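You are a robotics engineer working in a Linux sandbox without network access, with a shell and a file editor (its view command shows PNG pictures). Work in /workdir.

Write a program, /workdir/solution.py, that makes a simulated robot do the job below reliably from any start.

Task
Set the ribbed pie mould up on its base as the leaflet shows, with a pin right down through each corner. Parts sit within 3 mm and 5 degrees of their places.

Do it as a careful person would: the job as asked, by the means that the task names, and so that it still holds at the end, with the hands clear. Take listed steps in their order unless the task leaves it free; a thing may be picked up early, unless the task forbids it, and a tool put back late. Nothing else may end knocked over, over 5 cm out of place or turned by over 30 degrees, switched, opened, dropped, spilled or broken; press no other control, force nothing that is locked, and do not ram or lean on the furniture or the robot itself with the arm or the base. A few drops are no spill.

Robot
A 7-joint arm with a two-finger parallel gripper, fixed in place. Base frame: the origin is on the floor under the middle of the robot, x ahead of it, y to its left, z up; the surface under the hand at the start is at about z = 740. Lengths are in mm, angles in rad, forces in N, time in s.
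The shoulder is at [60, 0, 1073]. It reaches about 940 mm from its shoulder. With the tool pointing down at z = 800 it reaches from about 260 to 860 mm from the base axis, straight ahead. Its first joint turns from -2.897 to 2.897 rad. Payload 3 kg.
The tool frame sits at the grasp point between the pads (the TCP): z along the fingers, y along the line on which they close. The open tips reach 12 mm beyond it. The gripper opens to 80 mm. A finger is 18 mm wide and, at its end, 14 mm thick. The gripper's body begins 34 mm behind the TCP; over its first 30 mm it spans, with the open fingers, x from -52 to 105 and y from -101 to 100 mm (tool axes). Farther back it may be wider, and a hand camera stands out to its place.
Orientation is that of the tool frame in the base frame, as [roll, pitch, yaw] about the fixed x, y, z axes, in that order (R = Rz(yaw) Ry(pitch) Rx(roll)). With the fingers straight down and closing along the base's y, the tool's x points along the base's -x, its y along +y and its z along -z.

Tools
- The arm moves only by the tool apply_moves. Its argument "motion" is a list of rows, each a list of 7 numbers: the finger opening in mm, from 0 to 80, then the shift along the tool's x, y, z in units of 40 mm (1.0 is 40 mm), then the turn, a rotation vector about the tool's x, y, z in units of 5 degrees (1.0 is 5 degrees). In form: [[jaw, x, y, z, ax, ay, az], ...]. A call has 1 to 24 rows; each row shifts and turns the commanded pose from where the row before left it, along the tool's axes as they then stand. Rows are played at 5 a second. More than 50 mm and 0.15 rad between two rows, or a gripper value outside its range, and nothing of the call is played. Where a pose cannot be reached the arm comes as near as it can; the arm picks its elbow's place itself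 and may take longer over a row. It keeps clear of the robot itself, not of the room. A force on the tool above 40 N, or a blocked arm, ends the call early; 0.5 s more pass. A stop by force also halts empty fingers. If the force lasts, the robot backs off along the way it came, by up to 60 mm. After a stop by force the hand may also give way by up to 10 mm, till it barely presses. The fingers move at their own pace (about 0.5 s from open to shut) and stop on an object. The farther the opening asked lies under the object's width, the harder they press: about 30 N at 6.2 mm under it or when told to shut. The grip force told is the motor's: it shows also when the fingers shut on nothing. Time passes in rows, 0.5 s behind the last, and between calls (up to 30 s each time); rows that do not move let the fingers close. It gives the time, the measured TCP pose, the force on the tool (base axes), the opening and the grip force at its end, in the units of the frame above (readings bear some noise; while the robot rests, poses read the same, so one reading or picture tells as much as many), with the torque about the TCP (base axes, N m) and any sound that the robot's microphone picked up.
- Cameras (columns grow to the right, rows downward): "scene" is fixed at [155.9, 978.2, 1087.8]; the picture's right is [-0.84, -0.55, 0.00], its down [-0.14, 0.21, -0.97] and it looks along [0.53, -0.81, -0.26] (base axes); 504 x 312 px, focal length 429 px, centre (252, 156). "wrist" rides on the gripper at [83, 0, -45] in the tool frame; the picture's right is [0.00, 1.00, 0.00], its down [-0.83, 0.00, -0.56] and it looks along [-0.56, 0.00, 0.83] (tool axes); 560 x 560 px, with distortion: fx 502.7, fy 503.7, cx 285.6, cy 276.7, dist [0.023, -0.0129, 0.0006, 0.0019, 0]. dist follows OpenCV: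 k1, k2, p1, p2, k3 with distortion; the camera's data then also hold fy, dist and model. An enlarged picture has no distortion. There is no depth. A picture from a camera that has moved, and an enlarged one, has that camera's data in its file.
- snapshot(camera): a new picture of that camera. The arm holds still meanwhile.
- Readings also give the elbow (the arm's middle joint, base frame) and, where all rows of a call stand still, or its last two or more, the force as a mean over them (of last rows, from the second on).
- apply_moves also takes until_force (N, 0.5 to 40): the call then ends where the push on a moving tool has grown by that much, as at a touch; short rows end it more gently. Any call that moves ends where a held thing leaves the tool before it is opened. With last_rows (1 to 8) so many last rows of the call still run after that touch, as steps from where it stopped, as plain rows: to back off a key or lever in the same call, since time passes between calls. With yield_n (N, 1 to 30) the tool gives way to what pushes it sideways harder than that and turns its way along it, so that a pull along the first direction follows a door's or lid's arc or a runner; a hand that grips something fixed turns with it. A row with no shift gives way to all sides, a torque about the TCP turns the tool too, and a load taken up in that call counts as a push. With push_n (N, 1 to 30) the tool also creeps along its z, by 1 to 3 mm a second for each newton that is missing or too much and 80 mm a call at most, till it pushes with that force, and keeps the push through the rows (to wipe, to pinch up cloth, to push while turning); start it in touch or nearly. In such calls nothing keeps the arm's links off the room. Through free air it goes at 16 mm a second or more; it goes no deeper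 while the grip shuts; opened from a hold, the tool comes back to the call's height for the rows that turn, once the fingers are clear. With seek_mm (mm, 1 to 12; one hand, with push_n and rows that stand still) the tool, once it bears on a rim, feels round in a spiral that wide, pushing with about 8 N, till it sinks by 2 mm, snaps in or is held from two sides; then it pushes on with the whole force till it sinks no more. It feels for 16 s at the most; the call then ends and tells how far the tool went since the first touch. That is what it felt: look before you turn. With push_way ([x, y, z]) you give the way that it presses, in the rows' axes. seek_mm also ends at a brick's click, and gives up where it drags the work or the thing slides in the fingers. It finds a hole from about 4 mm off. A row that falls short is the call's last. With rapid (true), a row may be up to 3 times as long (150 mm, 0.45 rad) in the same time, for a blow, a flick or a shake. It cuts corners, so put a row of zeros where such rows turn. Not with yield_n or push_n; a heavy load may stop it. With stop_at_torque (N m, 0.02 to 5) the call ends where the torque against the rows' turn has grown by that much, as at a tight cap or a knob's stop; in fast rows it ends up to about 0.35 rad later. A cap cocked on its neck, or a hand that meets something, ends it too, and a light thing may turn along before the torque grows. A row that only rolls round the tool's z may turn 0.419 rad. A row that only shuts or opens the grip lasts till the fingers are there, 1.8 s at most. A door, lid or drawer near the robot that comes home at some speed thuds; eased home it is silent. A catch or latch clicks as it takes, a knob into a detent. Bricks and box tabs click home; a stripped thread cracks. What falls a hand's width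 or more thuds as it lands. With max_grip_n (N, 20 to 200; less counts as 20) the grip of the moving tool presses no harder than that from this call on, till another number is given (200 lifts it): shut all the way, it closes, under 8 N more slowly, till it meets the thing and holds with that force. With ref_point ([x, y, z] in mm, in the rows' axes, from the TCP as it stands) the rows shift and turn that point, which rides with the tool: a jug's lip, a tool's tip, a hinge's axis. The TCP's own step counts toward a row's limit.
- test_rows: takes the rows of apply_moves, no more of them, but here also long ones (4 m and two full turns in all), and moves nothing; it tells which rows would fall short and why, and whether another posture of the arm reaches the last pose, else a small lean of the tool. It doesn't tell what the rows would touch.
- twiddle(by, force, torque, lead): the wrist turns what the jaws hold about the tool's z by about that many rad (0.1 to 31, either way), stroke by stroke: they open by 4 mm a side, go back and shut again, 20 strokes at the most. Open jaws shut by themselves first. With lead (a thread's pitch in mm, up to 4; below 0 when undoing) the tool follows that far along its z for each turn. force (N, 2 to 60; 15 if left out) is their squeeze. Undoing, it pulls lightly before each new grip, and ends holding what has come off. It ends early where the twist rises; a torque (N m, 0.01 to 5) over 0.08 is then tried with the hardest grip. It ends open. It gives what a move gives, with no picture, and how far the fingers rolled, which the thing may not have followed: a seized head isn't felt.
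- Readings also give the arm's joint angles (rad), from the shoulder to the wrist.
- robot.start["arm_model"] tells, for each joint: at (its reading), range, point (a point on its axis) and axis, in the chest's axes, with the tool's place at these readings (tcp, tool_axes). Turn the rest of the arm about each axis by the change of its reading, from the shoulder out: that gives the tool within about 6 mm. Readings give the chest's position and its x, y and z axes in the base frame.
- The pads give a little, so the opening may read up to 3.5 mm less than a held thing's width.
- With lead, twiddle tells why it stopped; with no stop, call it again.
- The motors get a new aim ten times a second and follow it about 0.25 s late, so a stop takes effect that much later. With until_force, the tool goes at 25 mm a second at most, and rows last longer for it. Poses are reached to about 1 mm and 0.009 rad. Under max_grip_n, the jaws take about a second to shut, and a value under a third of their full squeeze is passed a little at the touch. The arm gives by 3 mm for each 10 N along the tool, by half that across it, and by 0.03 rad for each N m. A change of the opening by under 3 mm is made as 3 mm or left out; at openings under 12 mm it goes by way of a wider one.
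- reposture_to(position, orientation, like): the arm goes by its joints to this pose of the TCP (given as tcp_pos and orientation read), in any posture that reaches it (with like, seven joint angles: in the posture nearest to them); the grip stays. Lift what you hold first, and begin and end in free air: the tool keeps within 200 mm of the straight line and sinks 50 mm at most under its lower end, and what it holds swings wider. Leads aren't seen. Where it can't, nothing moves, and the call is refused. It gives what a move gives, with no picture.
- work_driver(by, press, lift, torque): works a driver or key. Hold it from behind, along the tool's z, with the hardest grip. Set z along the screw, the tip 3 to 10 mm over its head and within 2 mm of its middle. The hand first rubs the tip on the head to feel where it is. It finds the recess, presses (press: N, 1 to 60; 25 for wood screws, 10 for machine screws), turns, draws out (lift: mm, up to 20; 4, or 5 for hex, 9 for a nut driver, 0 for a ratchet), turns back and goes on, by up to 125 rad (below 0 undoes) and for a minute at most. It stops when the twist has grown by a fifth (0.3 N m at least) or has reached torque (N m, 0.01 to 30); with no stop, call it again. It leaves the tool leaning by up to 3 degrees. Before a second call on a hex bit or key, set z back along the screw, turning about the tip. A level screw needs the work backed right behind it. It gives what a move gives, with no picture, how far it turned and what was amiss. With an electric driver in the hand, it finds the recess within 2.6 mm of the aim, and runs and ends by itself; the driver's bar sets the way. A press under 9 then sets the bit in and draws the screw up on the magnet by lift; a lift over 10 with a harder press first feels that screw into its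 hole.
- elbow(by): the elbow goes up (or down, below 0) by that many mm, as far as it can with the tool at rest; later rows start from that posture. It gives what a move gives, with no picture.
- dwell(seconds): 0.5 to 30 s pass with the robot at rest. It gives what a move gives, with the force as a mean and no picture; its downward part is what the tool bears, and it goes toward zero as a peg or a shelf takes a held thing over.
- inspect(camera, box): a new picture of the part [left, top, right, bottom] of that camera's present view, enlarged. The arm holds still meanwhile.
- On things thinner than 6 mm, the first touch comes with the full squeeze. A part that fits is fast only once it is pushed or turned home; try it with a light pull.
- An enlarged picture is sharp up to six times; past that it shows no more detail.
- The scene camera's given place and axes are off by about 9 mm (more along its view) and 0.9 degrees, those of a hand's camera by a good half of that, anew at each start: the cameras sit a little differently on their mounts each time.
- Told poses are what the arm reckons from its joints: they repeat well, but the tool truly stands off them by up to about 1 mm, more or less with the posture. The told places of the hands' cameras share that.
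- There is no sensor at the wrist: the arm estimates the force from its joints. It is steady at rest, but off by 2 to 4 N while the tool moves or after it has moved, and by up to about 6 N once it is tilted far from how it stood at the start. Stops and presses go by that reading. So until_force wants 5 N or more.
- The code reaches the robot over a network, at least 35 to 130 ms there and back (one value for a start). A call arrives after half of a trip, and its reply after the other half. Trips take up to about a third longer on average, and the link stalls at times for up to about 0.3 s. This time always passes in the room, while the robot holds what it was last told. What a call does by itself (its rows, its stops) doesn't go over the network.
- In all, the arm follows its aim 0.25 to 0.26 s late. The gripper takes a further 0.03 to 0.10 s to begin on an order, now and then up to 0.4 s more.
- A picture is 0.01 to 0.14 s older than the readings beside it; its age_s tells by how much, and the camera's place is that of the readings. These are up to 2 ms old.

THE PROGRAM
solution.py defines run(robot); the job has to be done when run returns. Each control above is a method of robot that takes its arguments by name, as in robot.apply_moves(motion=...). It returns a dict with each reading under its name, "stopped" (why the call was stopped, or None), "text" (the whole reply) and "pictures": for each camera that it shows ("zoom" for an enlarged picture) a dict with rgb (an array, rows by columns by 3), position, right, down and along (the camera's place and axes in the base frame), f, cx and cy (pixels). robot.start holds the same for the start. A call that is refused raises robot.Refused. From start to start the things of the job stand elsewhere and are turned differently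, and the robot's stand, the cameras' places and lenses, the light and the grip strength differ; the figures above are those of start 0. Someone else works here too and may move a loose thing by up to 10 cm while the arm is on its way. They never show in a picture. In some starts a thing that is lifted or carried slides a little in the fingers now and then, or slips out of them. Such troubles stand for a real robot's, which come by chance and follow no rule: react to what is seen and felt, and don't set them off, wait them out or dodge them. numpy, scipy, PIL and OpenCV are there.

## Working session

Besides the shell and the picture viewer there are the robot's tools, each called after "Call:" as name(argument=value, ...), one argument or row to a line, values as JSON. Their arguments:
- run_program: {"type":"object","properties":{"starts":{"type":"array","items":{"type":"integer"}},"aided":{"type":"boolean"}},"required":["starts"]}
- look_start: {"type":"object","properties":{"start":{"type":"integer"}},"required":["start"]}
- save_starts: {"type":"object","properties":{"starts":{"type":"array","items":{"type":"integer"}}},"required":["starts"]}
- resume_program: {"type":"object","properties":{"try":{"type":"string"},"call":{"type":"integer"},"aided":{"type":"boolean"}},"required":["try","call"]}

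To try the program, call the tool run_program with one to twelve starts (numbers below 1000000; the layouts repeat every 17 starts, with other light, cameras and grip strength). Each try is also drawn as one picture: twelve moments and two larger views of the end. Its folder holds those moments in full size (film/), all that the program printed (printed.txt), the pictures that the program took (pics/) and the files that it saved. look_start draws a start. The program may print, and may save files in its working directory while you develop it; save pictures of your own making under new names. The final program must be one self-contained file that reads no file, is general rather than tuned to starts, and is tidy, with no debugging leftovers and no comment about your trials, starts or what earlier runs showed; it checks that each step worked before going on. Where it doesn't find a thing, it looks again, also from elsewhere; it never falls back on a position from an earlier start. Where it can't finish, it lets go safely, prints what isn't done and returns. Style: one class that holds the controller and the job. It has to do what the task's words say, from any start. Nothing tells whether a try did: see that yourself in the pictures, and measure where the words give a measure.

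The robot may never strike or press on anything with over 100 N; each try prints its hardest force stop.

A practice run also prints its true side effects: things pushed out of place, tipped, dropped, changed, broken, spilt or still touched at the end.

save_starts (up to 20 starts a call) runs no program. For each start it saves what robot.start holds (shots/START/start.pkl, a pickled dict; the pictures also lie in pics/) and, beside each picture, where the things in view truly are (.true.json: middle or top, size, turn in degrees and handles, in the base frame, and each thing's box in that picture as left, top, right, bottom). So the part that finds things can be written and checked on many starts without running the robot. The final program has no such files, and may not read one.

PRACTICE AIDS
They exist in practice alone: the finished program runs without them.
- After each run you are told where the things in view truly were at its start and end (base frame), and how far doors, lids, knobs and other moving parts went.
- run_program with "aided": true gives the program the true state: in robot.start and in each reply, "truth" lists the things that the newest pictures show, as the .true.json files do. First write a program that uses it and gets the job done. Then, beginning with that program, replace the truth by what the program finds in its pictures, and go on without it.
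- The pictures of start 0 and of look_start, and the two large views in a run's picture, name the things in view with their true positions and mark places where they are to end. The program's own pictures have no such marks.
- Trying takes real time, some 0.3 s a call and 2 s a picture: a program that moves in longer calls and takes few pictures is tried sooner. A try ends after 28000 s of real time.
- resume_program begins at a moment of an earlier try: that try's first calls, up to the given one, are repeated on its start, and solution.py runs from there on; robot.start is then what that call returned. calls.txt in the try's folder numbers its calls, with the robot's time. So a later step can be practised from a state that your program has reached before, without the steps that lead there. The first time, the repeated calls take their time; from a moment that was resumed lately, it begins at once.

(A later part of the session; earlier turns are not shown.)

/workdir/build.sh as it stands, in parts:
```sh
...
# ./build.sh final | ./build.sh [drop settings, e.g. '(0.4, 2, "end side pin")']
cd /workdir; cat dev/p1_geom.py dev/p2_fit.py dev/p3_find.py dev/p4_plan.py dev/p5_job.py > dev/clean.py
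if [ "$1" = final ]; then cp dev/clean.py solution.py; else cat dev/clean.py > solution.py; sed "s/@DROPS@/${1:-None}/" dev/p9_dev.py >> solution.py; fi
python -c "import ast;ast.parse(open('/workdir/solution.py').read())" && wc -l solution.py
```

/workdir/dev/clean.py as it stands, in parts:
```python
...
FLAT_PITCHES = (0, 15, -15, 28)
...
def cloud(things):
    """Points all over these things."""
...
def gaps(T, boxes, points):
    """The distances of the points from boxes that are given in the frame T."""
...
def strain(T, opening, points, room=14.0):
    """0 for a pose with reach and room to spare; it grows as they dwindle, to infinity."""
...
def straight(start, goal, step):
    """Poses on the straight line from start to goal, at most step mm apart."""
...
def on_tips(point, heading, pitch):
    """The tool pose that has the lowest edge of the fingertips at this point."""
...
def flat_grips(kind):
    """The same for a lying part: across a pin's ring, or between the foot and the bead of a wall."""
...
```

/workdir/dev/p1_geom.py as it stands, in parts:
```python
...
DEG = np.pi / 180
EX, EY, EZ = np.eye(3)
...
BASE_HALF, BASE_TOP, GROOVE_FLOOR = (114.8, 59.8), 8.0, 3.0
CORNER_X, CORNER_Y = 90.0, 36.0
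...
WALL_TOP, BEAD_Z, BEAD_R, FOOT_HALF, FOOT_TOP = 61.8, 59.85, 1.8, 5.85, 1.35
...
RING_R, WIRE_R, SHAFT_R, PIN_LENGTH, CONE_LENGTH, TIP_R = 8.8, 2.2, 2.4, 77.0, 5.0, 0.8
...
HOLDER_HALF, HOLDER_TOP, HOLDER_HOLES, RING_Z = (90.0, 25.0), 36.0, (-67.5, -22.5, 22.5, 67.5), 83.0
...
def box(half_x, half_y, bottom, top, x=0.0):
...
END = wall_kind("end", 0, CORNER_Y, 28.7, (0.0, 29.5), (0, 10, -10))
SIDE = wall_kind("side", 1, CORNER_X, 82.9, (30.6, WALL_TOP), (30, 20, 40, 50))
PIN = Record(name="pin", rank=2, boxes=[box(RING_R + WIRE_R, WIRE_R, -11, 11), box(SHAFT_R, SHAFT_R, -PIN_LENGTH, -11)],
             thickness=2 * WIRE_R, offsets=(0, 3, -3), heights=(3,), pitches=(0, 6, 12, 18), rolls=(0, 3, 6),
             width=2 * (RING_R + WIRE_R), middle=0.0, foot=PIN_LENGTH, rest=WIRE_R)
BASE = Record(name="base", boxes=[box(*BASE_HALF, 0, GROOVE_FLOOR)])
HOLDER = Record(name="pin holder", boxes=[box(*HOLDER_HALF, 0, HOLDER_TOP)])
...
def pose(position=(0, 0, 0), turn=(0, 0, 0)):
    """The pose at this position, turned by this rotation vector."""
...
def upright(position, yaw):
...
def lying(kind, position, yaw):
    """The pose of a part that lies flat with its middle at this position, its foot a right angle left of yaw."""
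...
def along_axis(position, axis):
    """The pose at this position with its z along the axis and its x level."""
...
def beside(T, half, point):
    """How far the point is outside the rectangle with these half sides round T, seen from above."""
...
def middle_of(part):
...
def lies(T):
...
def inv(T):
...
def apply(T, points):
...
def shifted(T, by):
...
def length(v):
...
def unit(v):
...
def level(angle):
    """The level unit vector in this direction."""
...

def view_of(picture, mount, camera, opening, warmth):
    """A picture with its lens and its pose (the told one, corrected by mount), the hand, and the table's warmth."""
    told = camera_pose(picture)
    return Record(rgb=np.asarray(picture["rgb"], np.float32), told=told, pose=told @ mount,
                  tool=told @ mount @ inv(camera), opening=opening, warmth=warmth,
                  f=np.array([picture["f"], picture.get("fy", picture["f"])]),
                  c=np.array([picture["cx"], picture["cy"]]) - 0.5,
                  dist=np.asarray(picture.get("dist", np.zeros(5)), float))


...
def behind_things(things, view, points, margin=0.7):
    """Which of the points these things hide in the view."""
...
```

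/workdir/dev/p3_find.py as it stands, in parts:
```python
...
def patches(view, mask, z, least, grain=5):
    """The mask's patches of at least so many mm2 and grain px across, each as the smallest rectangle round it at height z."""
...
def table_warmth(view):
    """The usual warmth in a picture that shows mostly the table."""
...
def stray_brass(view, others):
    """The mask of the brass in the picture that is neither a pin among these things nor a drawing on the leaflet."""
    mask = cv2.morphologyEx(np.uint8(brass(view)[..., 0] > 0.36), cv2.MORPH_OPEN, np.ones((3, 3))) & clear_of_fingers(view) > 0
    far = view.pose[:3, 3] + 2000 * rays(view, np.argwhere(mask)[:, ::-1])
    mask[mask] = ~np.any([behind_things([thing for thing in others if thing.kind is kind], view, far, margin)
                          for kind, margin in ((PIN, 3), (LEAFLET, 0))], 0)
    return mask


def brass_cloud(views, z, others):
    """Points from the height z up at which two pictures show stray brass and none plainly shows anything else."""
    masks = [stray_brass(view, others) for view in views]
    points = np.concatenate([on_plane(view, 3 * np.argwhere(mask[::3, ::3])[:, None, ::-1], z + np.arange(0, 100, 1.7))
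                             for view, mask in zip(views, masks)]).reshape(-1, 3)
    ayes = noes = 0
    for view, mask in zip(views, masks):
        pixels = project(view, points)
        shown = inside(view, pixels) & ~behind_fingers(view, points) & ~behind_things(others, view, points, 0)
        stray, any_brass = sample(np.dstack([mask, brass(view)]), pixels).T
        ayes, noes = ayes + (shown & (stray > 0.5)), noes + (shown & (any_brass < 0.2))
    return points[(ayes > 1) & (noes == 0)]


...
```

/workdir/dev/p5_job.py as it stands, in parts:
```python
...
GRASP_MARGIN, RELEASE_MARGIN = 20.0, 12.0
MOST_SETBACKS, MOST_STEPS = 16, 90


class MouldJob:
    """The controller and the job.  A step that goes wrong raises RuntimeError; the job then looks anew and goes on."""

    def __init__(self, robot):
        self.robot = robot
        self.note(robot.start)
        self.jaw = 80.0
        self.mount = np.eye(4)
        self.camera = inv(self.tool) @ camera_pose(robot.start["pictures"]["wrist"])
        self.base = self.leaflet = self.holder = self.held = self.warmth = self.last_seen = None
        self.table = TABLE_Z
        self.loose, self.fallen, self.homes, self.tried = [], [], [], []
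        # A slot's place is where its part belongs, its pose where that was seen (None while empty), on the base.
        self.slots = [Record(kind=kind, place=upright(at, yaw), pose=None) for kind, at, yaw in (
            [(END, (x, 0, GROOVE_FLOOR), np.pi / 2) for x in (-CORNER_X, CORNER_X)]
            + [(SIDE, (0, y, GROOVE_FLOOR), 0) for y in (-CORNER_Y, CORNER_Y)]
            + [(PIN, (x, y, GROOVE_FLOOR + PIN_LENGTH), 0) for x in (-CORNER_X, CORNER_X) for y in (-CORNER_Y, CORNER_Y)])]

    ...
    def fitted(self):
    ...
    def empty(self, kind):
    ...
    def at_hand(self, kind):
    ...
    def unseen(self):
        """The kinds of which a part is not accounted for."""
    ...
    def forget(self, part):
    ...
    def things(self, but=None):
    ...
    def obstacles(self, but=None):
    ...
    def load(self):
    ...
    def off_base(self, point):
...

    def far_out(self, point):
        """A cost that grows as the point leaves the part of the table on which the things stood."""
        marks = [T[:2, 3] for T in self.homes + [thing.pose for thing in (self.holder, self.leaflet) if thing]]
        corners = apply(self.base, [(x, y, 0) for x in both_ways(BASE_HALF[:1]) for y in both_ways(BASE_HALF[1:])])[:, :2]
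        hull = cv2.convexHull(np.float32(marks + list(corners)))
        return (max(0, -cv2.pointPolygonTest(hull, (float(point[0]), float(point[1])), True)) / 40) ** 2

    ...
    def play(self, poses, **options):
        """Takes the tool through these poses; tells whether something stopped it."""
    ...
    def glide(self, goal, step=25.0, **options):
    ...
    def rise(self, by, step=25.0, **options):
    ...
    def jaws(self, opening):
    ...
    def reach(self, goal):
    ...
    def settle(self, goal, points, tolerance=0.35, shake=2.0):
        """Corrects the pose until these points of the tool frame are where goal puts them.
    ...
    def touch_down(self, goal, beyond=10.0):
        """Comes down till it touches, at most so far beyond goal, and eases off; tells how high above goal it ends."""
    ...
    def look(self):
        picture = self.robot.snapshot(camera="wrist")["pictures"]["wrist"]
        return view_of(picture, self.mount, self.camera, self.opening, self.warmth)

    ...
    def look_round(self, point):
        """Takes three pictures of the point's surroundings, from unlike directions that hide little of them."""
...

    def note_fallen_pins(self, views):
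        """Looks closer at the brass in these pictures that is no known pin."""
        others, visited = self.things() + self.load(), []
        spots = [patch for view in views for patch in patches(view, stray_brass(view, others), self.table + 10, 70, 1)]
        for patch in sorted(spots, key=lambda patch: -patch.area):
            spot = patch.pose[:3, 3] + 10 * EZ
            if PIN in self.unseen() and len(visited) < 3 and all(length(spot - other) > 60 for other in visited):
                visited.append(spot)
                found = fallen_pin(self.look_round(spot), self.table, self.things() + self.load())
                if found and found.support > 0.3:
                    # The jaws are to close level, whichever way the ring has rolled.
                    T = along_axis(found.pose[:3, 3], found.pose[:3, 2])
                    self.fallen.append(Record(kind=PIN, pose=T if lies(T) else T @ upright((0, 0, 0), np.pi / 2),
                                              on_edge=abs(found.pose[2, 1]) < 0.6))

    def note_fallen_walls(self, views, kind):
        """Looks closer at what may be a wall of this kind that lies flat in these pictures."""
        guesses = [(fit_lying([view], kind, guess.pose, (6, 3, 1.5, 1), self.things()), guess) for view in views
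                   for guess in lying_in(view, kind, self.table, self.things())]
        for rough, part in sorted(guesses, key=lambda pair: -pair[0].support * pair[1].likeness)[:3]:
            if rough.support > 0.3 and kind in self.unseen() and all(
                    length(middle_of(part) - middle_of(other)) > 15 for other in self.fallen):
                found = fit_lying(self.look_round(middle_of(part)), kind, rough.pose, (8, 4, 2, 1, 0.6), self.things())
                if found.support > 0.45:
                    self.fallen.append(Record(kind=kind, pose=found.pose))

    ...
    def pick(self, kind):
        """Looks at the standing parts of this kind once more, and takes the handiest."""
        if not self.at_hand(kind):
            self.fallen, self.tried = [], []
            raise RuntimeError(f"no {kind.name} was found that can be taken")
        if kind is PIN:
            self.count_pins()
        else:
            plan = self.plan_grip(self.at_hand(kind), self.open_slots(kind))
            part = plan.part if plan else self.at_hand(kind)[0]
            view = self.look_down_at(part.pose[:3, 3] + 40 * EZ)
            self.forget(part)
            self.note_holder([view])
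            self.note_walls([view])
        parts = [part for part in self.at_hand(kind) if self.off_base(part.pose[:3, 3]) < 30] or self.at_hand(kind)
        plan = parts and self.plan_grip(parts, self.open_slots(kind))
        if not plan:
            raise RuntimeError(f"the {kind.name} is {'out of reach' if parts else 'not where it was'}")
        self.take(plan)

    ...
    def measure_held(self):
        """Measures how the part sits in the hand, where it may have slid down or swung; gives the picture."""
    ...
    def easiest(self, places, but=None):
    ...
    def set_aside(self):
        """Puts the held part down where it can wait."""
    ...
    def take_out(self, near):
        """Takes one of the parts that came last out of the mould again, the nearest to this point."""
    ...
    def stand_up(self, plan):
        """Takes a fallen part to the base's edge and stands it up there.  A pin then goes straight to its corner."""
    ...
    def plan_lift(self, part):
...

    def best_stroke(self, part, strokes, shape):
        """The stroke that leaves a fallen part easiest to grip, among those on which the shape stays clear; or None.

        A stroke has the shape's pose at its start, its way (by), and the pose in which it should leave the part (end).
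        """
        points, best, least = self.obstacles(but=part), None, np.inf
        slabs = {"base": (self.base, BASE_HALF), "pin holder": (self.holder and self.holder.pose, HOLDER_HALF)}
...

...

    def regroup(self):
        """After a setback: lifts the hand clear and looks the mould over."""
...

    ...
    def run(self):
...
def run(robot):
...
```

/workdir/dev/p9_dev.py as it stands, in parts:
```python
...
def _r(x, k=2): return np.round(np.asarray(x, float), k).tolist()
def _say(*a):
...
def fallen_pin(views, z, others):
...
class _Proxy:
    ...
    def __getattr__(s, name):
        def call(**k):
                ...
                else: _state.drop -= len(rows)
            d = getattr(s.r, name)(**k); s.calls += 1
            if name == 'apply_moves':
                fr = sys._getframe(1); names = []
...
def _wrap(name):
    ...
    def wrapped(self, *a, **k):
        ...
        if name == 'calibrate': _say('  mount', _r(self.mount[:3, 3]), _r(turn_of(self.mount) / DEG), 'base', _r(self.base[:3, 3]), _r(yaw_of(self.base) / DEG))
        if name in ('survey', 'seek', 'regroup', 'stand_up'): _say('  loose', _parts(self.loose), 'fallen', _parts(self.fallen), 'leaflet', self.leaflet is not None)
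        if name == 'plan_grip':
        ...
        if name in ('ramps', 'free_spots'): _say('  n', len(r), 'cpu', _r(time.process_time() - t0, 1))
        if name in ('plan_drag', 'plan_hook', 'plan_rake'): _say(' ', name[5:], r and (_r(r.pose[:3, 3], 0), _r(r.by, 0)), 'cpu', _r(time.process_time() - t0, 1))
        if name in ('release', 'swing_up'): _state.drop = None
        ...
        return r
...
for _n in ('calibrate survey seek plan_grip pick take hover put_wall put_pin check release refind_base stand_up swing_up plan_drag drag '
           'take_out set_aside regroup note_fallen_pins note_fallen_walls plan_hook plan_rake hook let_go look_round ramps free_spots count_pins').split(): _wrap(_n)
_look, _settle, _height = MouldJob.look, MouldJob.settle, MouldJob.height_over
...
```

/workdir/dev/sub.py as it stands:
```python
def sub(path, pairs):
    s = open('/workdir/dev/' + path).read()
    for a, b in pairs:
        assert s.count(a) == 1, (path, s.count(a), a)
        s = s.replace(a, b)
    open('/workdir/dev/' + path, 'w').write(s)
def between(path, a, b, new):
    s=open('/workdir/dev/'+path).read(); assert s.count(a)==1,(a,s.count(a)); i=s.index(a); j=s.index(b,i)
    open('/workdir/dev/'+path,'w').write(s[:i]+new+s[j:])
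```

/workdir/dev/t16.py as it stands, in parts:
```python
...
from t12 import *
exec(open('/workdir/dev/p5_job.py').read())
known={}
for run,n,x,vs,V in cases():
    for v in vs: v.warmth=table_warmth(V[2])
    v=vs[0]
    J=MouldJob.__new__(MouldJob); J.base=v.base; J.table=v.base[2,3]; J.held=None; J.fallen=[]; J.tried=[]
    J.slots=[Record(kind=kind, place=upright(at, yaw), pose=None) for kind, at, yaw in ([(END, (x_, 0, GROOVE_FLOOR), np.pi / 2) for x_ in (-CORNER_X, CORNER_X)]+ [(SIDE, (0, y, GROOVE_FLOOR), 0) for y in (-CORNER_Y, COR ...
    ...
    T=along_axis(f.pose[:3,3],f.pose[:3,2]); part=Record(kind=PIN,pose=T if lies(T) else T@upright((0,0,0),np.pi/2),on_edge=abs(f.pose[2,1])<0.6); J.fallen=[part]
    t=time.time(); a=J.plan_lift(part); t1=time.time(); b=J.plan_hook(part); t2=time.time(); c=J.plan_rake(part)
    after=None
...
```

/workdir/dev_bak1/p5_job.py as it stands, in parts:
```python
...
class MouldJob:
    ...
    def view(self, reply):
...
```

```bash
cd /workdir/dev && cat > /tmp/e9.py <<'E'
exec(open('/workdir/dev/sub.py').read())
P='p5_job.py'
sub('p1_geom.py', [
('''def view_of(picture, mount, camera, opening, warmth):
    """A picture with its lens and its pose (the told one, corrected by mount), the hand, and the table's warmth."""''',
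'''def view_of(picture, mount, camera, **state):
    """A picture with its lens, its pose (the told one, corrected by mount) and the state in which it was taken."""'''),
('tool=told @ mount @ inv(camera), opening=opening, warmth=warmth,', 'tool=told @ mount @ inv(camera), **state,'),
])
sub('p3_find.py', [
('''[thing for thing in others if thing.kind is kind], view''','''[thing for thing in others + view.load if thing.kind is kind], view'''),
('''~behind_things(others, view, points, 0)''','''~behind_things(others + view.load, view, points, 0)'''),
])
sub(P, [
('view_of(picture, self.mount, self.camera, self.opening, self.warmth)','view_of(picture, self.mount, self.camera, opening=self.opening, load=self.load(), warmth=self.warmth)'),
('self.loose, self.fallen, self.homes, self.tried = [], [], [], []','self.loose, self.fallen, self.homes, self.lifts, self.strokes = [], [], [], [], []'),
('self.fallen, self.tried = [], []','self.fallen, self.lifts = [], []'),
('''    def far_out(self, point):''','''    def slabs(self):
        """The flat things that a part may lie on, each with its half sides and the height of its top."""
        slabs = [Record(kind=BASE, pose=self.base, half=BASE_HALF, top=BASE_TOP)]
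        return slabs + [Record(kind=HOLDER, pose=self.holder.pose, half=HOLDER_HALF, top=HOLDER_TOP)] * bool(self.holder)

    def floor(self, point):
        """The highest place that a pin's point can come down on, here."""
        tops = [slab.top for slab in self.slabs() if beside(slab.pose, slab.half, point) < SHAFT_R]
        return np.r_[point[:2], self.table + max(tops, default=0)]

    def far_out(self, point):'''),
('''        slabs = [Record(kind=BASE, pose=self.base, half=BASE_HALF, top=BASE_TOP)]
        return slabs + [Record(kind=HOLDER, pose=self.holder.pose, half=HOLDER_HALF, top=HOLDER_TOP)] * bool(self.holder)
''','''        slabs = [Record(kind=BASE, pose=self.base, half=BASE_HALF, top=BASE_TOP)]
        if self.holder:
            slabs.append(Record(kind=HOLDER, pose=self.holder.pose, half=HOLDER_HALF, top=HOLDER_TOP))
        return slabs
'''),
])
between(P,'    def note_fallen_pins(self, views):','    def note_fallen_walls','''    def note_pin_near(self, point):
        """Looks from all round for a fallen pin near this point."""
        found = fallen_pin(self.look_round(self.floor(point) + 5 * EZ), self.table, self.things())
        if found and found.support > 0.3:
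            # The jaws are to close level, whichever way the ring has rolled.
            T = along_axis(found.pose[:3, 3], found.pose[:3, 2])
            self.fallen.append(Record(kind=PIN, pose=T if lies(T) else T @ upright((0, 0, 0), np.pi / 2)))

    def note_fallen_pins(self, views):
        """Looks closer at the brass in these pictures that is no known pin."""
        found = [patch for view in views for patch in patches(view, stray_brass(view, self.things()), self.table + 10, 70, 1)]
        visited = []
        for patch in sorted(found, key=lambda patch: -patch.area):
            spot = patch.pose[:3, 3]
            if PIN in self.unseen() and len(visited) < 3 and all(length(spot - other) > 60 for other in visited):
                visited.append(spot)
                self.note_pin_near(spot)

''')
between(P,'    def best_stroke(self','    def regroup','''    def stays_clear(self, part, T, shape, by):
        """Whether a flat shape at T, shifted along by, comes away from everything but this part and what it is on."""
        spot = apply(T, np.mean(shape, 0))
        fences = [thing for thing in self.things(but=part) if thing.kind is not HOLDER]
        fences = cloud(fences + [slab for slab in self.slabs() if beside(slab.pose, slab.half, spot) > 0])
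        fences = fences[fences[:, 2] < self.table + 70] * (1, 1, 0) + spot[2] * EZ
        touches = [(gaps(shifted(T, share * by), [shape], fences) == 0).sum() for share in np.linspace(0, 1, 20)]
        return max(touches) == touches[0] and touches[-1] == 0

    def best_stroke(self, part, strokes):
        """The stroke that should leave a fallen part easiest to grip, and was not tried before; or None.

        A stroke has a start, a way (by), the pose in which it should leave the part (end), and the shapes that it moves.
        """
        points = self.obstacles(but=part)
        for stroke in strokes:
            goal = apply(stroke.end, (0, 0, part.kind.middle))
            stroke.cost += self.far_out(goal) + length(stroke.by) / 100 - min(120, length(points - goal).min()) / 12
            stroke.cost += min(8, min(grip.cost + strain(stroke.end @ grip.hand, part.kind.width + GRASP_MARGIN, points)
                                      for grip in flat_grips(part.kind) if grip.cost < 2))
            stroke.cost += 4 * sum(length(old.start - stroke.start) < 8 and unit(old.by) @ unit(stroke.by) > 0.9
                                   for old in self.strokes)
        return next((stroke for stroke in sorted(strokes, key=lambda stroke: stroke.cost)
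                     if all(self.stays_clear(part, T, shape, stroke.by) for T, shape in stroke.shapes)), None)

    def laid_flat(self, part, by, head):
        """The pose of a fallen part, moved so and laid on the table with its top in the direction head."""
        return lying(part.kind, np.r_[(middle_of(part) + by)[:2], self.table + part.kind.rest],
                     np.arctan2(head[1], head[0]) + np.pi / 2)

    def plan_rake(self, part):
        """A stroke with a held pin's point that draws a fallen pin clear.

        Caught in the crook under its ring, the pin follows and trails its shaft.  Farther down it is only pushed aside.
        """
        ring, axis = part.pose[:3, 3], part.pose[:3, 2]
        if np.all(np.abs(apply(inv(self.base), ring - 30 * axis)[:2]) < (CORNER_X, CORNER_Y)) and not self.empty(SIDE):
            return None
        heading, strokes = np.arctan2(axis[1], axis[0]), []
        for side, aside, (down, angle, far) in product((1, -1), (8, 5.5), RAKE_STROKES):
            start = self.floor(ring - down * axis - side * aside * level(heading + np.pi / 2))
            by = far * level(heading + side * angle * DEG)
            trail = 2 * np.arctan(np.tan(angle * DEG / 2) * np.exp(-far / 65)) if down < 20 else angle * DEG
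            end = self.laid_flat(part, by * (down < 50), level(heading + side * (angle * DEG - trail)))
            shapes = [(pose(start), box(4, 5.5, -1, 1))] + [(pose(ring), box(9, 9, -1, 1))] * (down < 50)
            if -3 < (ring - down * axis - start)[2] < 35:
                strokes.append(Record(start=start, by=by, end=end, shapes=shapes, cost=down / 10 + 8 / aside))
        return self.best_stroke(part, strokes)

    def rake(self, part, stroke):
        """Makes the stroke with the point of a pin that stood in the holder or, failing that, in the mould."""
        if not self.held and self.at_hand(PIN):
            self.pick(PIN)
        elif not self.held:
            self.take_out(stroke.start)
        leans = [np.zeros(3)] + [12 * DEG * level(turn * DEG) for turn in range(0, 360, 45)]
        places = [Record(pose=pose(stroke.start, lean) @ upright(PIN_LENGTH * EZ, turn * DEG), cost=5 * length(lean))
                  for lean in leans for turn in range(0, 360, 30)]
        points = self.obstacles(but=part)
        for place in places:
            place.cost += strain(shifted(place.pose, stroke.by) @ inv(self.held.pose), self.held.width, points)
        place = self.easiest(places, part)
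        self.reach(shifted(place.pose, 105 * EZ) @ inv(self.held.pose))
        self.measure_held()
        for nudge in (0, 2, -2, 4):
            goal = shifted(place.pose, nudge * unit(stroke.by)) @ inv(self.held.pose)
            self.glide(shifted(goal, 14 * EZ), 12, until_force=10)
            self.settle(shifted(goal, 14 * EZ), apply(self.held.pose, [(0, 0, -PIN_LENGTH)]), 0.6)
            if self.touch_down(goal) < 3:
                break
        self.forget(part)
        self.last_seen = apply(stroke.end, (0, 0, -30))
        floors = [self.floor(stroke.start + s * stroke.by) for s in np.linspace(0, 1, int(length(stroke.by) / 3))]
        stations = [shifted(self.tool, at - stroke.start) for at in floors]
        self.play([T for a, b in zip(stations, stations[1:]) for T in straight(a, b, 4)], until_force=8)
        self.glide(shifted(self.tool, 8 * EZ - 2 * unit(stroke.by)), 4)
        self.rise(100)
        self.note_pin_near(self.last_seen)

    def plan_drag(self, part):
        """A stroke with the fingertips on a fallen wall that draws it clear."""
        start, head = middle_of(part), part.pose[:3, 2]
        shapes = [(self.laid_flat(part, 0, head), box(part.kind.span + 4, 1, 2, WALL_TOP - 2))]
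        ways = [far * level(turn * DEG) for turn in range(0, 360, 20) for far in (50, 100)]
        stroke = self.best_stroke(part, [Record(start=start, by=by, end=self.laid_flat(part, by, head), shapes=shapes, cost=0)
                                         for by in ways])
        if stroke:
            points = cloud(self.things(but=part))
            poses = [on_tips(start + 2 * EZ, turn * DEG, pitch) for turn in range(0, 360, 30) for pitch in FLAT_PITCHES]
            cost, stroke.hand = min(((sum(strain(shifted(T, by), 0, points) for by in (0 * EZ, 60 * EZ, stroke.by)), T)
                                     for T in poses), key=lambda option: option[0])
            return stroke if cost < np.inf else None

    def drag(self, part, stroke):
        self.jaws(0.0)
        self.reach(shifted(stroke.hand, 90 * EZ))
        self.forget(part)
        if self.touch_down(stroke.hand) < 6:
            self.play([self.tool] * 3 + straight(self.tool, shifted(self.tool, stroke.by), 5), push_n=6,
                      push_way=(-self.tool[2, :3]).tolist())
            self.last_seen = self.last_seen + stroke.by
        self.rise(90)

    def rescue(self, part):
        """Takes the next step with a fallen part: stands it up, draws it clear or makes room; tells whether it did."""
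        spot = middle_of(part)
        in_the_way = self.off_base(spot) < 40
        if part.kind is PIN and (self.empty(END) or self.empty(SIDE)) and not in_the_way:
            return False
        plan_stroke, make_stroke = (self.plan_rake, self.rake) if part.kind is PIN else (self.plan_drag, self.drag)
        if sum(length(old - spot) < 15 for old in self.lifts) < 2 and (plan := self.plan_lift(part)):
            if self.held:
                return False
            self.lifts.append(spot)
            self.stand_up(plan)
        elif stroke := plan_stroke(part):
            self.strokes.append(stroke)
            make_stroke(part, stroke)
        elif in_the_way and self.fitted():
            if not self.held:
                self.take_out(spot)
            self.set_aside()
        else:
            return False
        return True

''')
sub(P, [('MOST_SETBACKS, MOST_STEPS = 16, 90\n','''MOST_SETBACKS, MOST_STEPS = 16, 90
# Strokes on a fallen pin: how far down its shaft they begin, their angle from it (degrees) and their length.
RAKE_STROKES = [(17, 110, 60), (17, 110, 110), (17, 90, 40), (17, 90, 70), (17, 90, 110), (17, 70, 50), (17, 70, 90),
                (17, 50, 65), (40, 90, 35), (65, 90, 35)]
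''')])
sub('p9_dev.py', [
(" plan_hook plan_rake hook "," plan_rake rake "),
("        if name in ('plan_drag', 'plan_hook', 'plan_rake'): _say(' ', name[5:], r and (_r(r.pose[:3, 3], 0), _r(r.by, 0))","        if name in ('plan_drag', 'plan_rake'): _say(' ', name[5:], r and (_r(r.start, 0), _r(r.by, 0), 'ring ->', _r(r.end[:3, 3], 0))"),
("            d = getattr(s.r, name)(**k); s.calls += 1\n","            if s.calls > 800: raise KeyError('dev call cap')\n            d = getattr(s.r, name)(**k); s.calls += 1\n"),
("if name in ('survey', 'seek', 'regroup', 'stand_up')","if name in ('survey', 'seek', 'regroup', 'stand_up', 'rake')"),
])
s=open('t16.py').read()
s=s.replace("for v in vs: v.warmth=table_warmth(V[2])","for v in vs: v.warmth=table_warmth(V[2]); v.load=[]").replace("J.tried=[]","J.strokes=[]")
s=s[:s.index("    t=time.time(); a=J.plan_lift")]+'''    out=[]; t=time.time()
    for k in range(6):
        if J.plan_lift(part): out.append('LIFT'); break
        b=J.plan_rake(part)
        if not b: out.append('NONE'); break
        J.strokes.append(b); part=Record(kind=PIN,pose=b.end); part.pose[2,3]=J.floor(b.end[:3,3])[2]+2.2; J.fallen=[part]; out.append((int(length(b.start-f.pose[:3,3])) if k==0 else '',rr(apply(inv(J.base),b.end[:3,3])[:2],0)))
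    print(run[9:],n,'ring',rr(apply(inv(J.base),T[:3,3]),0),'tilt',x['tilt'],str(out).replace('.0','').replace("'', ",''),rr(time.time()-t,1))
'''
open('t16.py','w').write(s)
E
python /tmp/e9.py && cd .. && ./build.sh '(0.55, 2, "pin")' && python dev/names.py; cd dev && python t16.py
```

```text
2036 solution.py
undefined []
unused ['_', '__init__']
self undefined set() unused {'__init__', 'run'}
long lines [649, 1000]
17 61 ring [-9.0, 68.0, 6.0] tilt 87 [(19, [-17, 178]), 'LIFT'] 0.5
17 70 ring [-175.0, 52.0, 2.0] tilt 90 [(18, [-163, -12]), ([-203, -5]), ([-173, -32]), ([-131, -82]), ([-69, -103]), ([-67, -167])] 2.1
17 79 ring [-126.0, 73.0, 6.0] tilt 77 [(17, [-165, 27]), ([-172, -12]), ([-127, -113]), ([-75, -152]), 'LIFT'] 1.6
19 52 ring [-108.0, 55.0, 20.0] tilt 77 [(26, [-11, 107]), ([32, 156]), 'LIFT'] 0.9
19 61 ring [-148.0, 167.0, 3.0] tilt 90 [(19, [-166, 105]), ([-126, 107]), ([-158, 83]), ([-103, 107]), ([-153, 74]), ([-98, 97])] 2.1
19 70 ring [-43.0, 89.0, 2.0] tilt 90 [(18, [-125, 127]), ([-163, 45]), ([-157, -20]), ([-196, -10]), ([-168, -40]), ([-130, -92])] 1.8
19 79 ring [-21.0, 84.0, 4.0] tilt 99 [(19, [56, 163]), 'LIFT'] 0.5
21 53 ring [139.0, -248.0, 3.0] tilt 90 ['NONE'] 0.6
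21 62 ring [-57.0, -77.0, 3.0] tilt 90 [(18, [-99, -156]), 'LIFT'] 0.5
21 71 ring [94.0, -56.0, 12.0] tilt 83 [(22, [182, -41]), ([192, -100]), ([205, -68]), ([192, -100]), ([180, -133]), ([192, -100])] 2.4
23 87 ring [-134.0, 70.0, 3.0] tilt 90 [(19, [-182, 83]), 'LIFT'] 0.5
23 96 ring [74.0, -90.0, 4.0] tilt 97 [(19, [55, -178]), 'LIFT'] 0.6
23 105 ring [66.0, 43.0, 21.0] tilt 82 ['NONE'] 0.1
23 114 ring [67.0, -99.0, 2.0] tilt 90 [(18, [53, -158]), 'LIFT'] 0.5
30 53 ring [-39.0, 185.0, 3.0] tilt 90 [(18, [-2, 198]), 'LIFT'] 0.5
30 62 ring [-105.0, 20.0, 8.0] tilt 90 [(18, [-188, -13]), ([-215, 17]), ([-186, -36]), ([-224, 11]), ([-230, 50]), ([-226, 100])] 1.3
30 71 ring [-167.0, 28.0, 3.0] tilt 90 [(19, [-231, 40]), ([-249, 149]), 'LIFT'] 0.6
30 80 ring [92.0, 103.0, 3.0] tilt 90 [(18, [72, 159]), 'LIFT'] 0.5
31 58 ring [-163.0, -169.0, 1.0] tilt 90 [(18, [-98, -160]), 'LIFT'] 0.4
31 67 ring [151.0, -88.0, 2.0] tilt 90 [(18, [136, -152]), 'LIFT'] 0.5
31 76 ring [37.0, -76.0, 2.0] tilt 90 [(18, [-3, -178]), 'LIFT'] 0.5
34 52 ring [-157.0, 230.0, 3.0] tilt 90 [(18, [-92, 239]), 'LIFT'] 0.5
34 61 ring [-14.0, 73.0, 4.0] tilt 90 [(19, [-26, 183]), 'LIFT'] 0.5
34 70 ring [-68.0, 81.0, 3.0] tilt 90 [(18, [-25, 182]), 'LIFT'] 0.5
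35 52 ring [-49.0, -76.0, 2.0] tilt 90 [(18, [-12, -180]), 'LIFT'] 0.5
35 70 ring [105.0, -162.0, 1.0] tilt 90 [(18, [54, -130]), ([-50, -164]), 'LIFT'] 0.8
36 52 ring [-138.0, 227.0, 3.0] tilt 90 [(19, [-152, 164]), ([-113, 168]), ([-138, 125]), ([-51, 102]), ([22, 155]), 'LIFT'] 2.2
36 61 ring [86.0, -34.0, 76.0] tilt 30 ['LIFT'] 3.3
36 70 ring [-33.0, 119.0, 12.0] tilt 125 [(19, [62, 174]), 'LIFT'] 0.5
36 79 ring [168.0, 26.0, 4.0] tilt 97 ['LIFT'] 0.2
38 64 ring [171.0, -245.0, 3.0] tilt 90 [(18, [134, -191]), ([170, -138]), ([132, -127]), ([171, -96]), ([111, -101]), ([169, -85])] 2.4
38 73 ring [-85.0, -86.0, 2.0] tilt 90 [(18, [-96, -155]), 'LIFT'] 0.6
38 87 ring [-73.0, -49.0, 71.0] tilt 24 [(74, [-73, -49]), ([-156, -122]), 'LIFT'] 2.3
```

```bash
cd /workdir && cat build.sh && wc -l dev/p*.py && cat dev/p1_geom.py
```

```text
#!/bin/sh
# ./build.sh final | ./build.sh [drop settings, e.g. '(0.4, 2, "end side pin")']
cd /workdir; cat dev/p1_geom.py dev/p2_fit.py dev/p3_find.py dev/p4_plan.py dev/p5_job.py > dev/clean.py
if [ "$1" = final ]; then cp dev/clean.py solution.py; else cat dev/clean.py > solution.py; sed "s/@DROPS@/${1:-None}/" dev/p9_dev.py >> solution.py; fi
python -c "import ast;ast.parse(open('/workdir/solution.py').read())" && wc -l solution.py
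   243 dev/p1_geom.py
   274 dev/p2_fit.py
   303 dev/p3_find.py
   124 dev/p4_plan.py
   971 dev/p5_job.py
   121 dev/p9_dev.py
  2036 total
"""Sets the ribbed pie mould up on its base: two ends, two sides, then a pin through each corner.

Everything is measured with the hand camera, by fitting the edges of the known parts to its
pictures.  Lengths are in mm and angles in rad; a pose is a 4 x 4 matrix in the base frame.
"""
from contextlib import suppress
from itertools import chain, product
from types import SimpleNamespace as Record

import cv2
import numpy as np
from scipy.ndimage import gaussian_filter1d, map_coordinates
from scipy.optimize import least_squares
from scipy.spatial.transform import Rotation

DEG = np.pi / 180
EX, EY, EZ = np.eye(3)
TABLE_Z = 740.0
SHOULDER = np.array([60.0, 0.0, 1073.0])
HAND_BOXES = [((-52, -101, -64), (105, 101, -34)), ((-70, -105, -230), (125, 105, -64))]
HAND_CORNERS = np.array([corner for low, high in HAND_BOXES for corner in product(*zip(low, high))])
FINGER_HALF, FINGER_TIP = 9.25, 12.0

# The base: origin under its middle, x along it.  The walls stand in its groove.
BASE_HALF, BASE_TOP, GROOVE_FLOOR = (114.8, 59.8), 8.0, 3.0
CORNER_X, CORNER_Y = 90.0, 36.0
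# A wall: origin under the middle of its foot, x along it, a hinge tube at each end.
TUBE_R, SINK_R, BORE_R, SINK_DEPTH = 6.5, 4.25, 3.0, 1.25
WALL_TOP, BEAD_Z, BEAD_R, FOOT_HALF, FOOT_TOP = 61.8, 59.85, 1.8, 5.85, 1.35
# A pin: origin in the middle of its ring, z up, the ring in the x-z plane.
RING_R, WIRE_R, SHAFT_R, PIN_LENGTH, CONE_LENGTH, TIP_R = 8.8, 2.2, 2.4, 77.0, 5.0, 0.8
# The pin holder: origin under its middle, x along its row of holes.
HOLDER_HALF, HOLDER_TOP, HOLDER_HOLES, RING_Z = (90.0, 25.0), 36.0, (-67.5, -22.5, 22.5, 67.5), 83.0
# The leaflet: origin in the middle of its lower edge, z up the leaning sheet, y toward its back.
SHEET_HALF, SHEET_HEIGHT, SHEET_LEAN = 210.0, 297.0, 26.8 * DEG


def box(half_x, half_y, bottom, top, x=0.0):
    return np.array([x - half_x, -half_y, bottom]), np.array([x + half_x, half_y, top])


def wall_kind(name, rank, span, half, tube, offsets):
    """span is the distance of the tubes from the middle, half that of the plate's ends, tube their heights."""
    boxes = [box(half, BEAD_R, 0, WALL_TOP), box(half, FOOT_HALF, 0, FOOT_TOP)]
    return Record(name=name, rank=rank, span=span, half=half, tube=tube,
                  boxes=boxes + [box(TUBE_R, TUBE_R, *tube, x) for x in (-span, span)],
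                  thickness=2 * BEAD_R, offsets=offsets, heights=(50, 56, 62),
                  pitches=(0, 6, 12, 18), rolls=(0, 5, 10, 15, 20, 26),
                  width=WALL_TOP, middle=WALL_TOP / 2, foot=WALL_TOP / 2, rest=6.3)


# Standing, a part is gripped across its thickness, at one of the offsets and heights, with one of the pitches and
# rolls (degrees).  Lying, it is gripped across its width at the z of its middle, which is then rest above the
# table and foot away from its lower end.
END = wall_kind("end", 0, CORNER_Y, 28.7, (0.0, 29.5), (0, 10, -10))
SIDE = wall_kind("side", 1, CORNER_X, 82.9, (30.6, WALL_TOP), (30, 20, 40, 50))
PIN = Record(name="pin", rank=2, boxes=[box(RING_R + WIRE_R, WIRE_R, -11, 11), box(SHAFT_R, SHAFT_R, -PIN_LENGTH, -11)],
             thickness=2 * WIRE_R, offsets=(0, 3, -3), heights=(3,), pitches=(0, 6, 12, 18), rolls=(0, 3, 6),
             width=2 * (RING_R + WIRE_R), middle=0.0, foot=PIN_LENGTH, rest=WIRE_R)
BASE = Record(name="base", boxes=[box(*BASE_HALF, 0, GROOVE_FLOOR)])
HOLDER = Record(name="pin holder", boxes=[box(*HOLDER_HALF, 0, HOLDER_TOP)])
LEAFLET = Record(name="leaflet", boxes=[box(SHEET_HALF, 1, 0, SHEET_HEIGHT)])


# ---------------------------------------------------------------- poses

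def pose(position=(0, 0, 0), turn=(0, 0, 0)):
    """The pose at this position, turned by this rotation vector."""
    T = np.eye(4)
    T[:3, :3], T[:3, 3] = Rotation.from_rotvec(turn).as_matrix(), position
    return T


def upright(position, yaw):
    return pose(position, (0, 0, yaw))


def lying(kind, position, yaw):
    """The pose of a part that lies flat with its middle at this position, its foot a right angle left of yaw."""
    return upright(position, yaw) @ pose(turn=(np.pi / 2, 0, 0)) @ pose((0, 0, -kind.middle))


def along_axis(position, axis):
    """The pose at this position with its z along the axis and its x level."""
    return upright(position, np.arctan2(axis[1], axis[0]) + np.pi / 2) @ pose(turn=(np.arccos(axis[2]), 0, 0))


def spun(T, width):
    """A pin's pose in the tool frame, turned about its shaft so that the ring lies between jaws of this width."""
    return T @ upright((0, 0, 0), np.arctan2(T[1, 1], T[1, 0]) - (width < RING_R + WIRE_R) * np.pi / 2)


def beside(T, half, point):
    """How far the point is outside the rectangle with these half sides round T, seen from above."""
    return length(np.maximum(np.abs(apply(inv(T), point)[:2]) - half, 0))


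def middle_of(part):
    return apply(part.pose, (0, 0, part.kind.middle))


def lies(T):
    return T[2, 2] < 0.7


def inv(T):
    return np.linalg.inv(T)


def apply(T, points):
    return np.asarray(points, float) @ T[:3, :3].T + T[:3, 3]


def shifted(T, by):
    return pose(by) @ T


def turn_of(T):
    return Rotation.from_matrix(T[:3, :3]).as_rotvec()


def yaw_of(T):
    return np.arctan2(T[1, 0], T[0, 0])


def wrap(angle, period=2 * np.pi):
    return (angle + period / 2) % period - period / 2


def length(v):
    return np.linalg.norm(v, axis=-1)


def unit(v):
    return v / np.maximum(length(v), 1e-9)[..., None]


def level(angle):
    """The level unit vector in this direction."""
    return np.array([np.cos(angle), np.sin(angle), 0.0])


def hand(position, heading, pitch=0.0, roll=0.0):
    """The tool pointing down with its camera facing along heading; pitch turns the view downward."""
    return upright(position, heading) @ pose(turn=(0, np.pi, 0)) @ pose(turn=(roll, 0, 0)) @ pose(turn=(0, pitch, 0))


def lean_and_heading(T):
    """Splits a tool pose into its lean from straight down (a rotation vector) and its heading."""
    axis = np.cross(-EZ, T[:3, 2])
    lean = unit(axis) * np.arctan2(length(axis), -T[2, 2])
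    return lean, wrap(yaw_of(pose(turn=-lean) @ T) + np.pi)


# ---------------------------------------------------------------- camera

def camera_pose(picture):
    """The pose that is told for the camera of a picture."""
    axes = np.column_stack([picture["right"], picture["down"], picture["along"]])
    return pose(picture["position"], Rotation.from_matrix(axes).as_rotvec())


def view_of(picture, mount, camera, **state):
    """A picture with its lens, its pose (the told one, corrected by mount) and the state in which it was taken."""
    told = camera_pose(picture)
    return Record(rgb=np.asarray(picture["rgb"], np.float32), told=told, pose=told @ mount,
                  tool=told @ mount @ inv(camera), **state,
                  f=np.array([picture["f"], picture.get("fy", picture["f"])]),
                  c=np.array([picture["cx"], picture["cy"]]) - 0.5,
                  dist=np.asarray(picture.get("dist", np.zeros(5)), float))


def distort(view, q):
    k1, k2, p1, p2, k3 = view.dist
    x, y = np.moveaxis(np.clip(q, -1.2, 1.2), -1, 0)
    r2 = x * x + y * y
    gain = r2 * (k1 + r2 * (k2 + r2 * k3))
    return q + np.stack([x * gain + 2 * p1 * x * y + p2 * (r2 + 2 * x * x),
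                         y * gain + p1 * (r2 + 2 * y * y) + 2 * p2 * x * y], -1)


def project(view, points):
    q = (points - view.pose[:3, 3]) @ view.pose[:3, :3]
    return distort(view, q[..., :2] / np.maximum(q[..., 2:], 1e-3)) * view.f + view.c


def rays(view, pixels):
    seen = (np.asarray(pixels, float) - view.c) / view.f
    q = seen
    for _ in range(4):
        q = q + seen - distort(view, q)
    return unit(np.concatenate([q, np.ones_like(q[..., :1])], -1) @ view.pose[:3, :3].T)


def on_plane(view, pixels, z):
    """Where the rays of these pixels come down to the height z."""
    d, eye = rays(view, pixels), view.pose[:3, 3]
    return eye + d * ((z - eye[2]) / np.minimum(d[..., 2], -1e-3))[..., None]


def inside(view, pixels, margin=0):
    return np.all((pixels >= margin) & (pixels <= np.array(view.rgb.shape[1::-1]) - 1 - margin), -1)


def sample(image, pixels):
    """The image's channels at these pixels."""
    at = [pixels[..., 1], pixels[..., 0]]
    return np.stack([map_coordinates(image[..., k], at, order=1, mode="nearest") for k in range(image.shape[2])], -1)


def behind_box(eye, points, low, high):
    """Which of the points the box hides from the eye."""
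    d = points - eye
    d = np.where(np.abs(d) < 1e-9, 1e-9, d)
    a, b = (np.asarray(low) - eye) / d, (np.asarray(high) - eye) / d
    enter, leave = np.minimum(a, b).max(-1), np.maximum(a, b).min(-1)
    return (enter < leave) & (enter < 1) & (leave > 0)


def finger_boxes(opening):
    """The fingers as boxes (low corner, high corner) in the tool frame."""
    y = opening / 2
    parts = [((-10, y, -8), (10, y + 15, 12)), ((-12, y, -20), (12, y + 22, -8)), ((-13, y, -40), (13, y + 28, -20))]
    return parts + [((lo[0], -hi[1], lo[2]), (hi[0], -lo[1], hi[2])) for lo, hi in parts]


def behind_fingers(view, points):
    to_tool = inv(view.tool)
    eye, points = apply(to_tool, view.pose[:3, 3]), apply(to_tool, points)
    hidden = np.zeros(points.shape[:-1], bool)
    for low, high in finger_boxes(view.opening):
        hidden |= behind_box(eye, points, np.array(low) - (1.5, 0.3, 1.5), np.array(high) + (1.5, 0.3, 1.5))
    return hidden


def behind_things(things, view, points, margin=0.7):
    """Which of the points these things hide in the view."""
    hidden = np.zeros(points.shape[:-1], bool)
    for thing in things:
        eye, local = apply(inv(thing.pose), view.pose[:3, 3]), apply(inv(thing.pose), points)
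        for low, high in thing.kind.boxes:
            hidden |= behind_box(eye, local, low - margin, high + margin)
    return hidden
```

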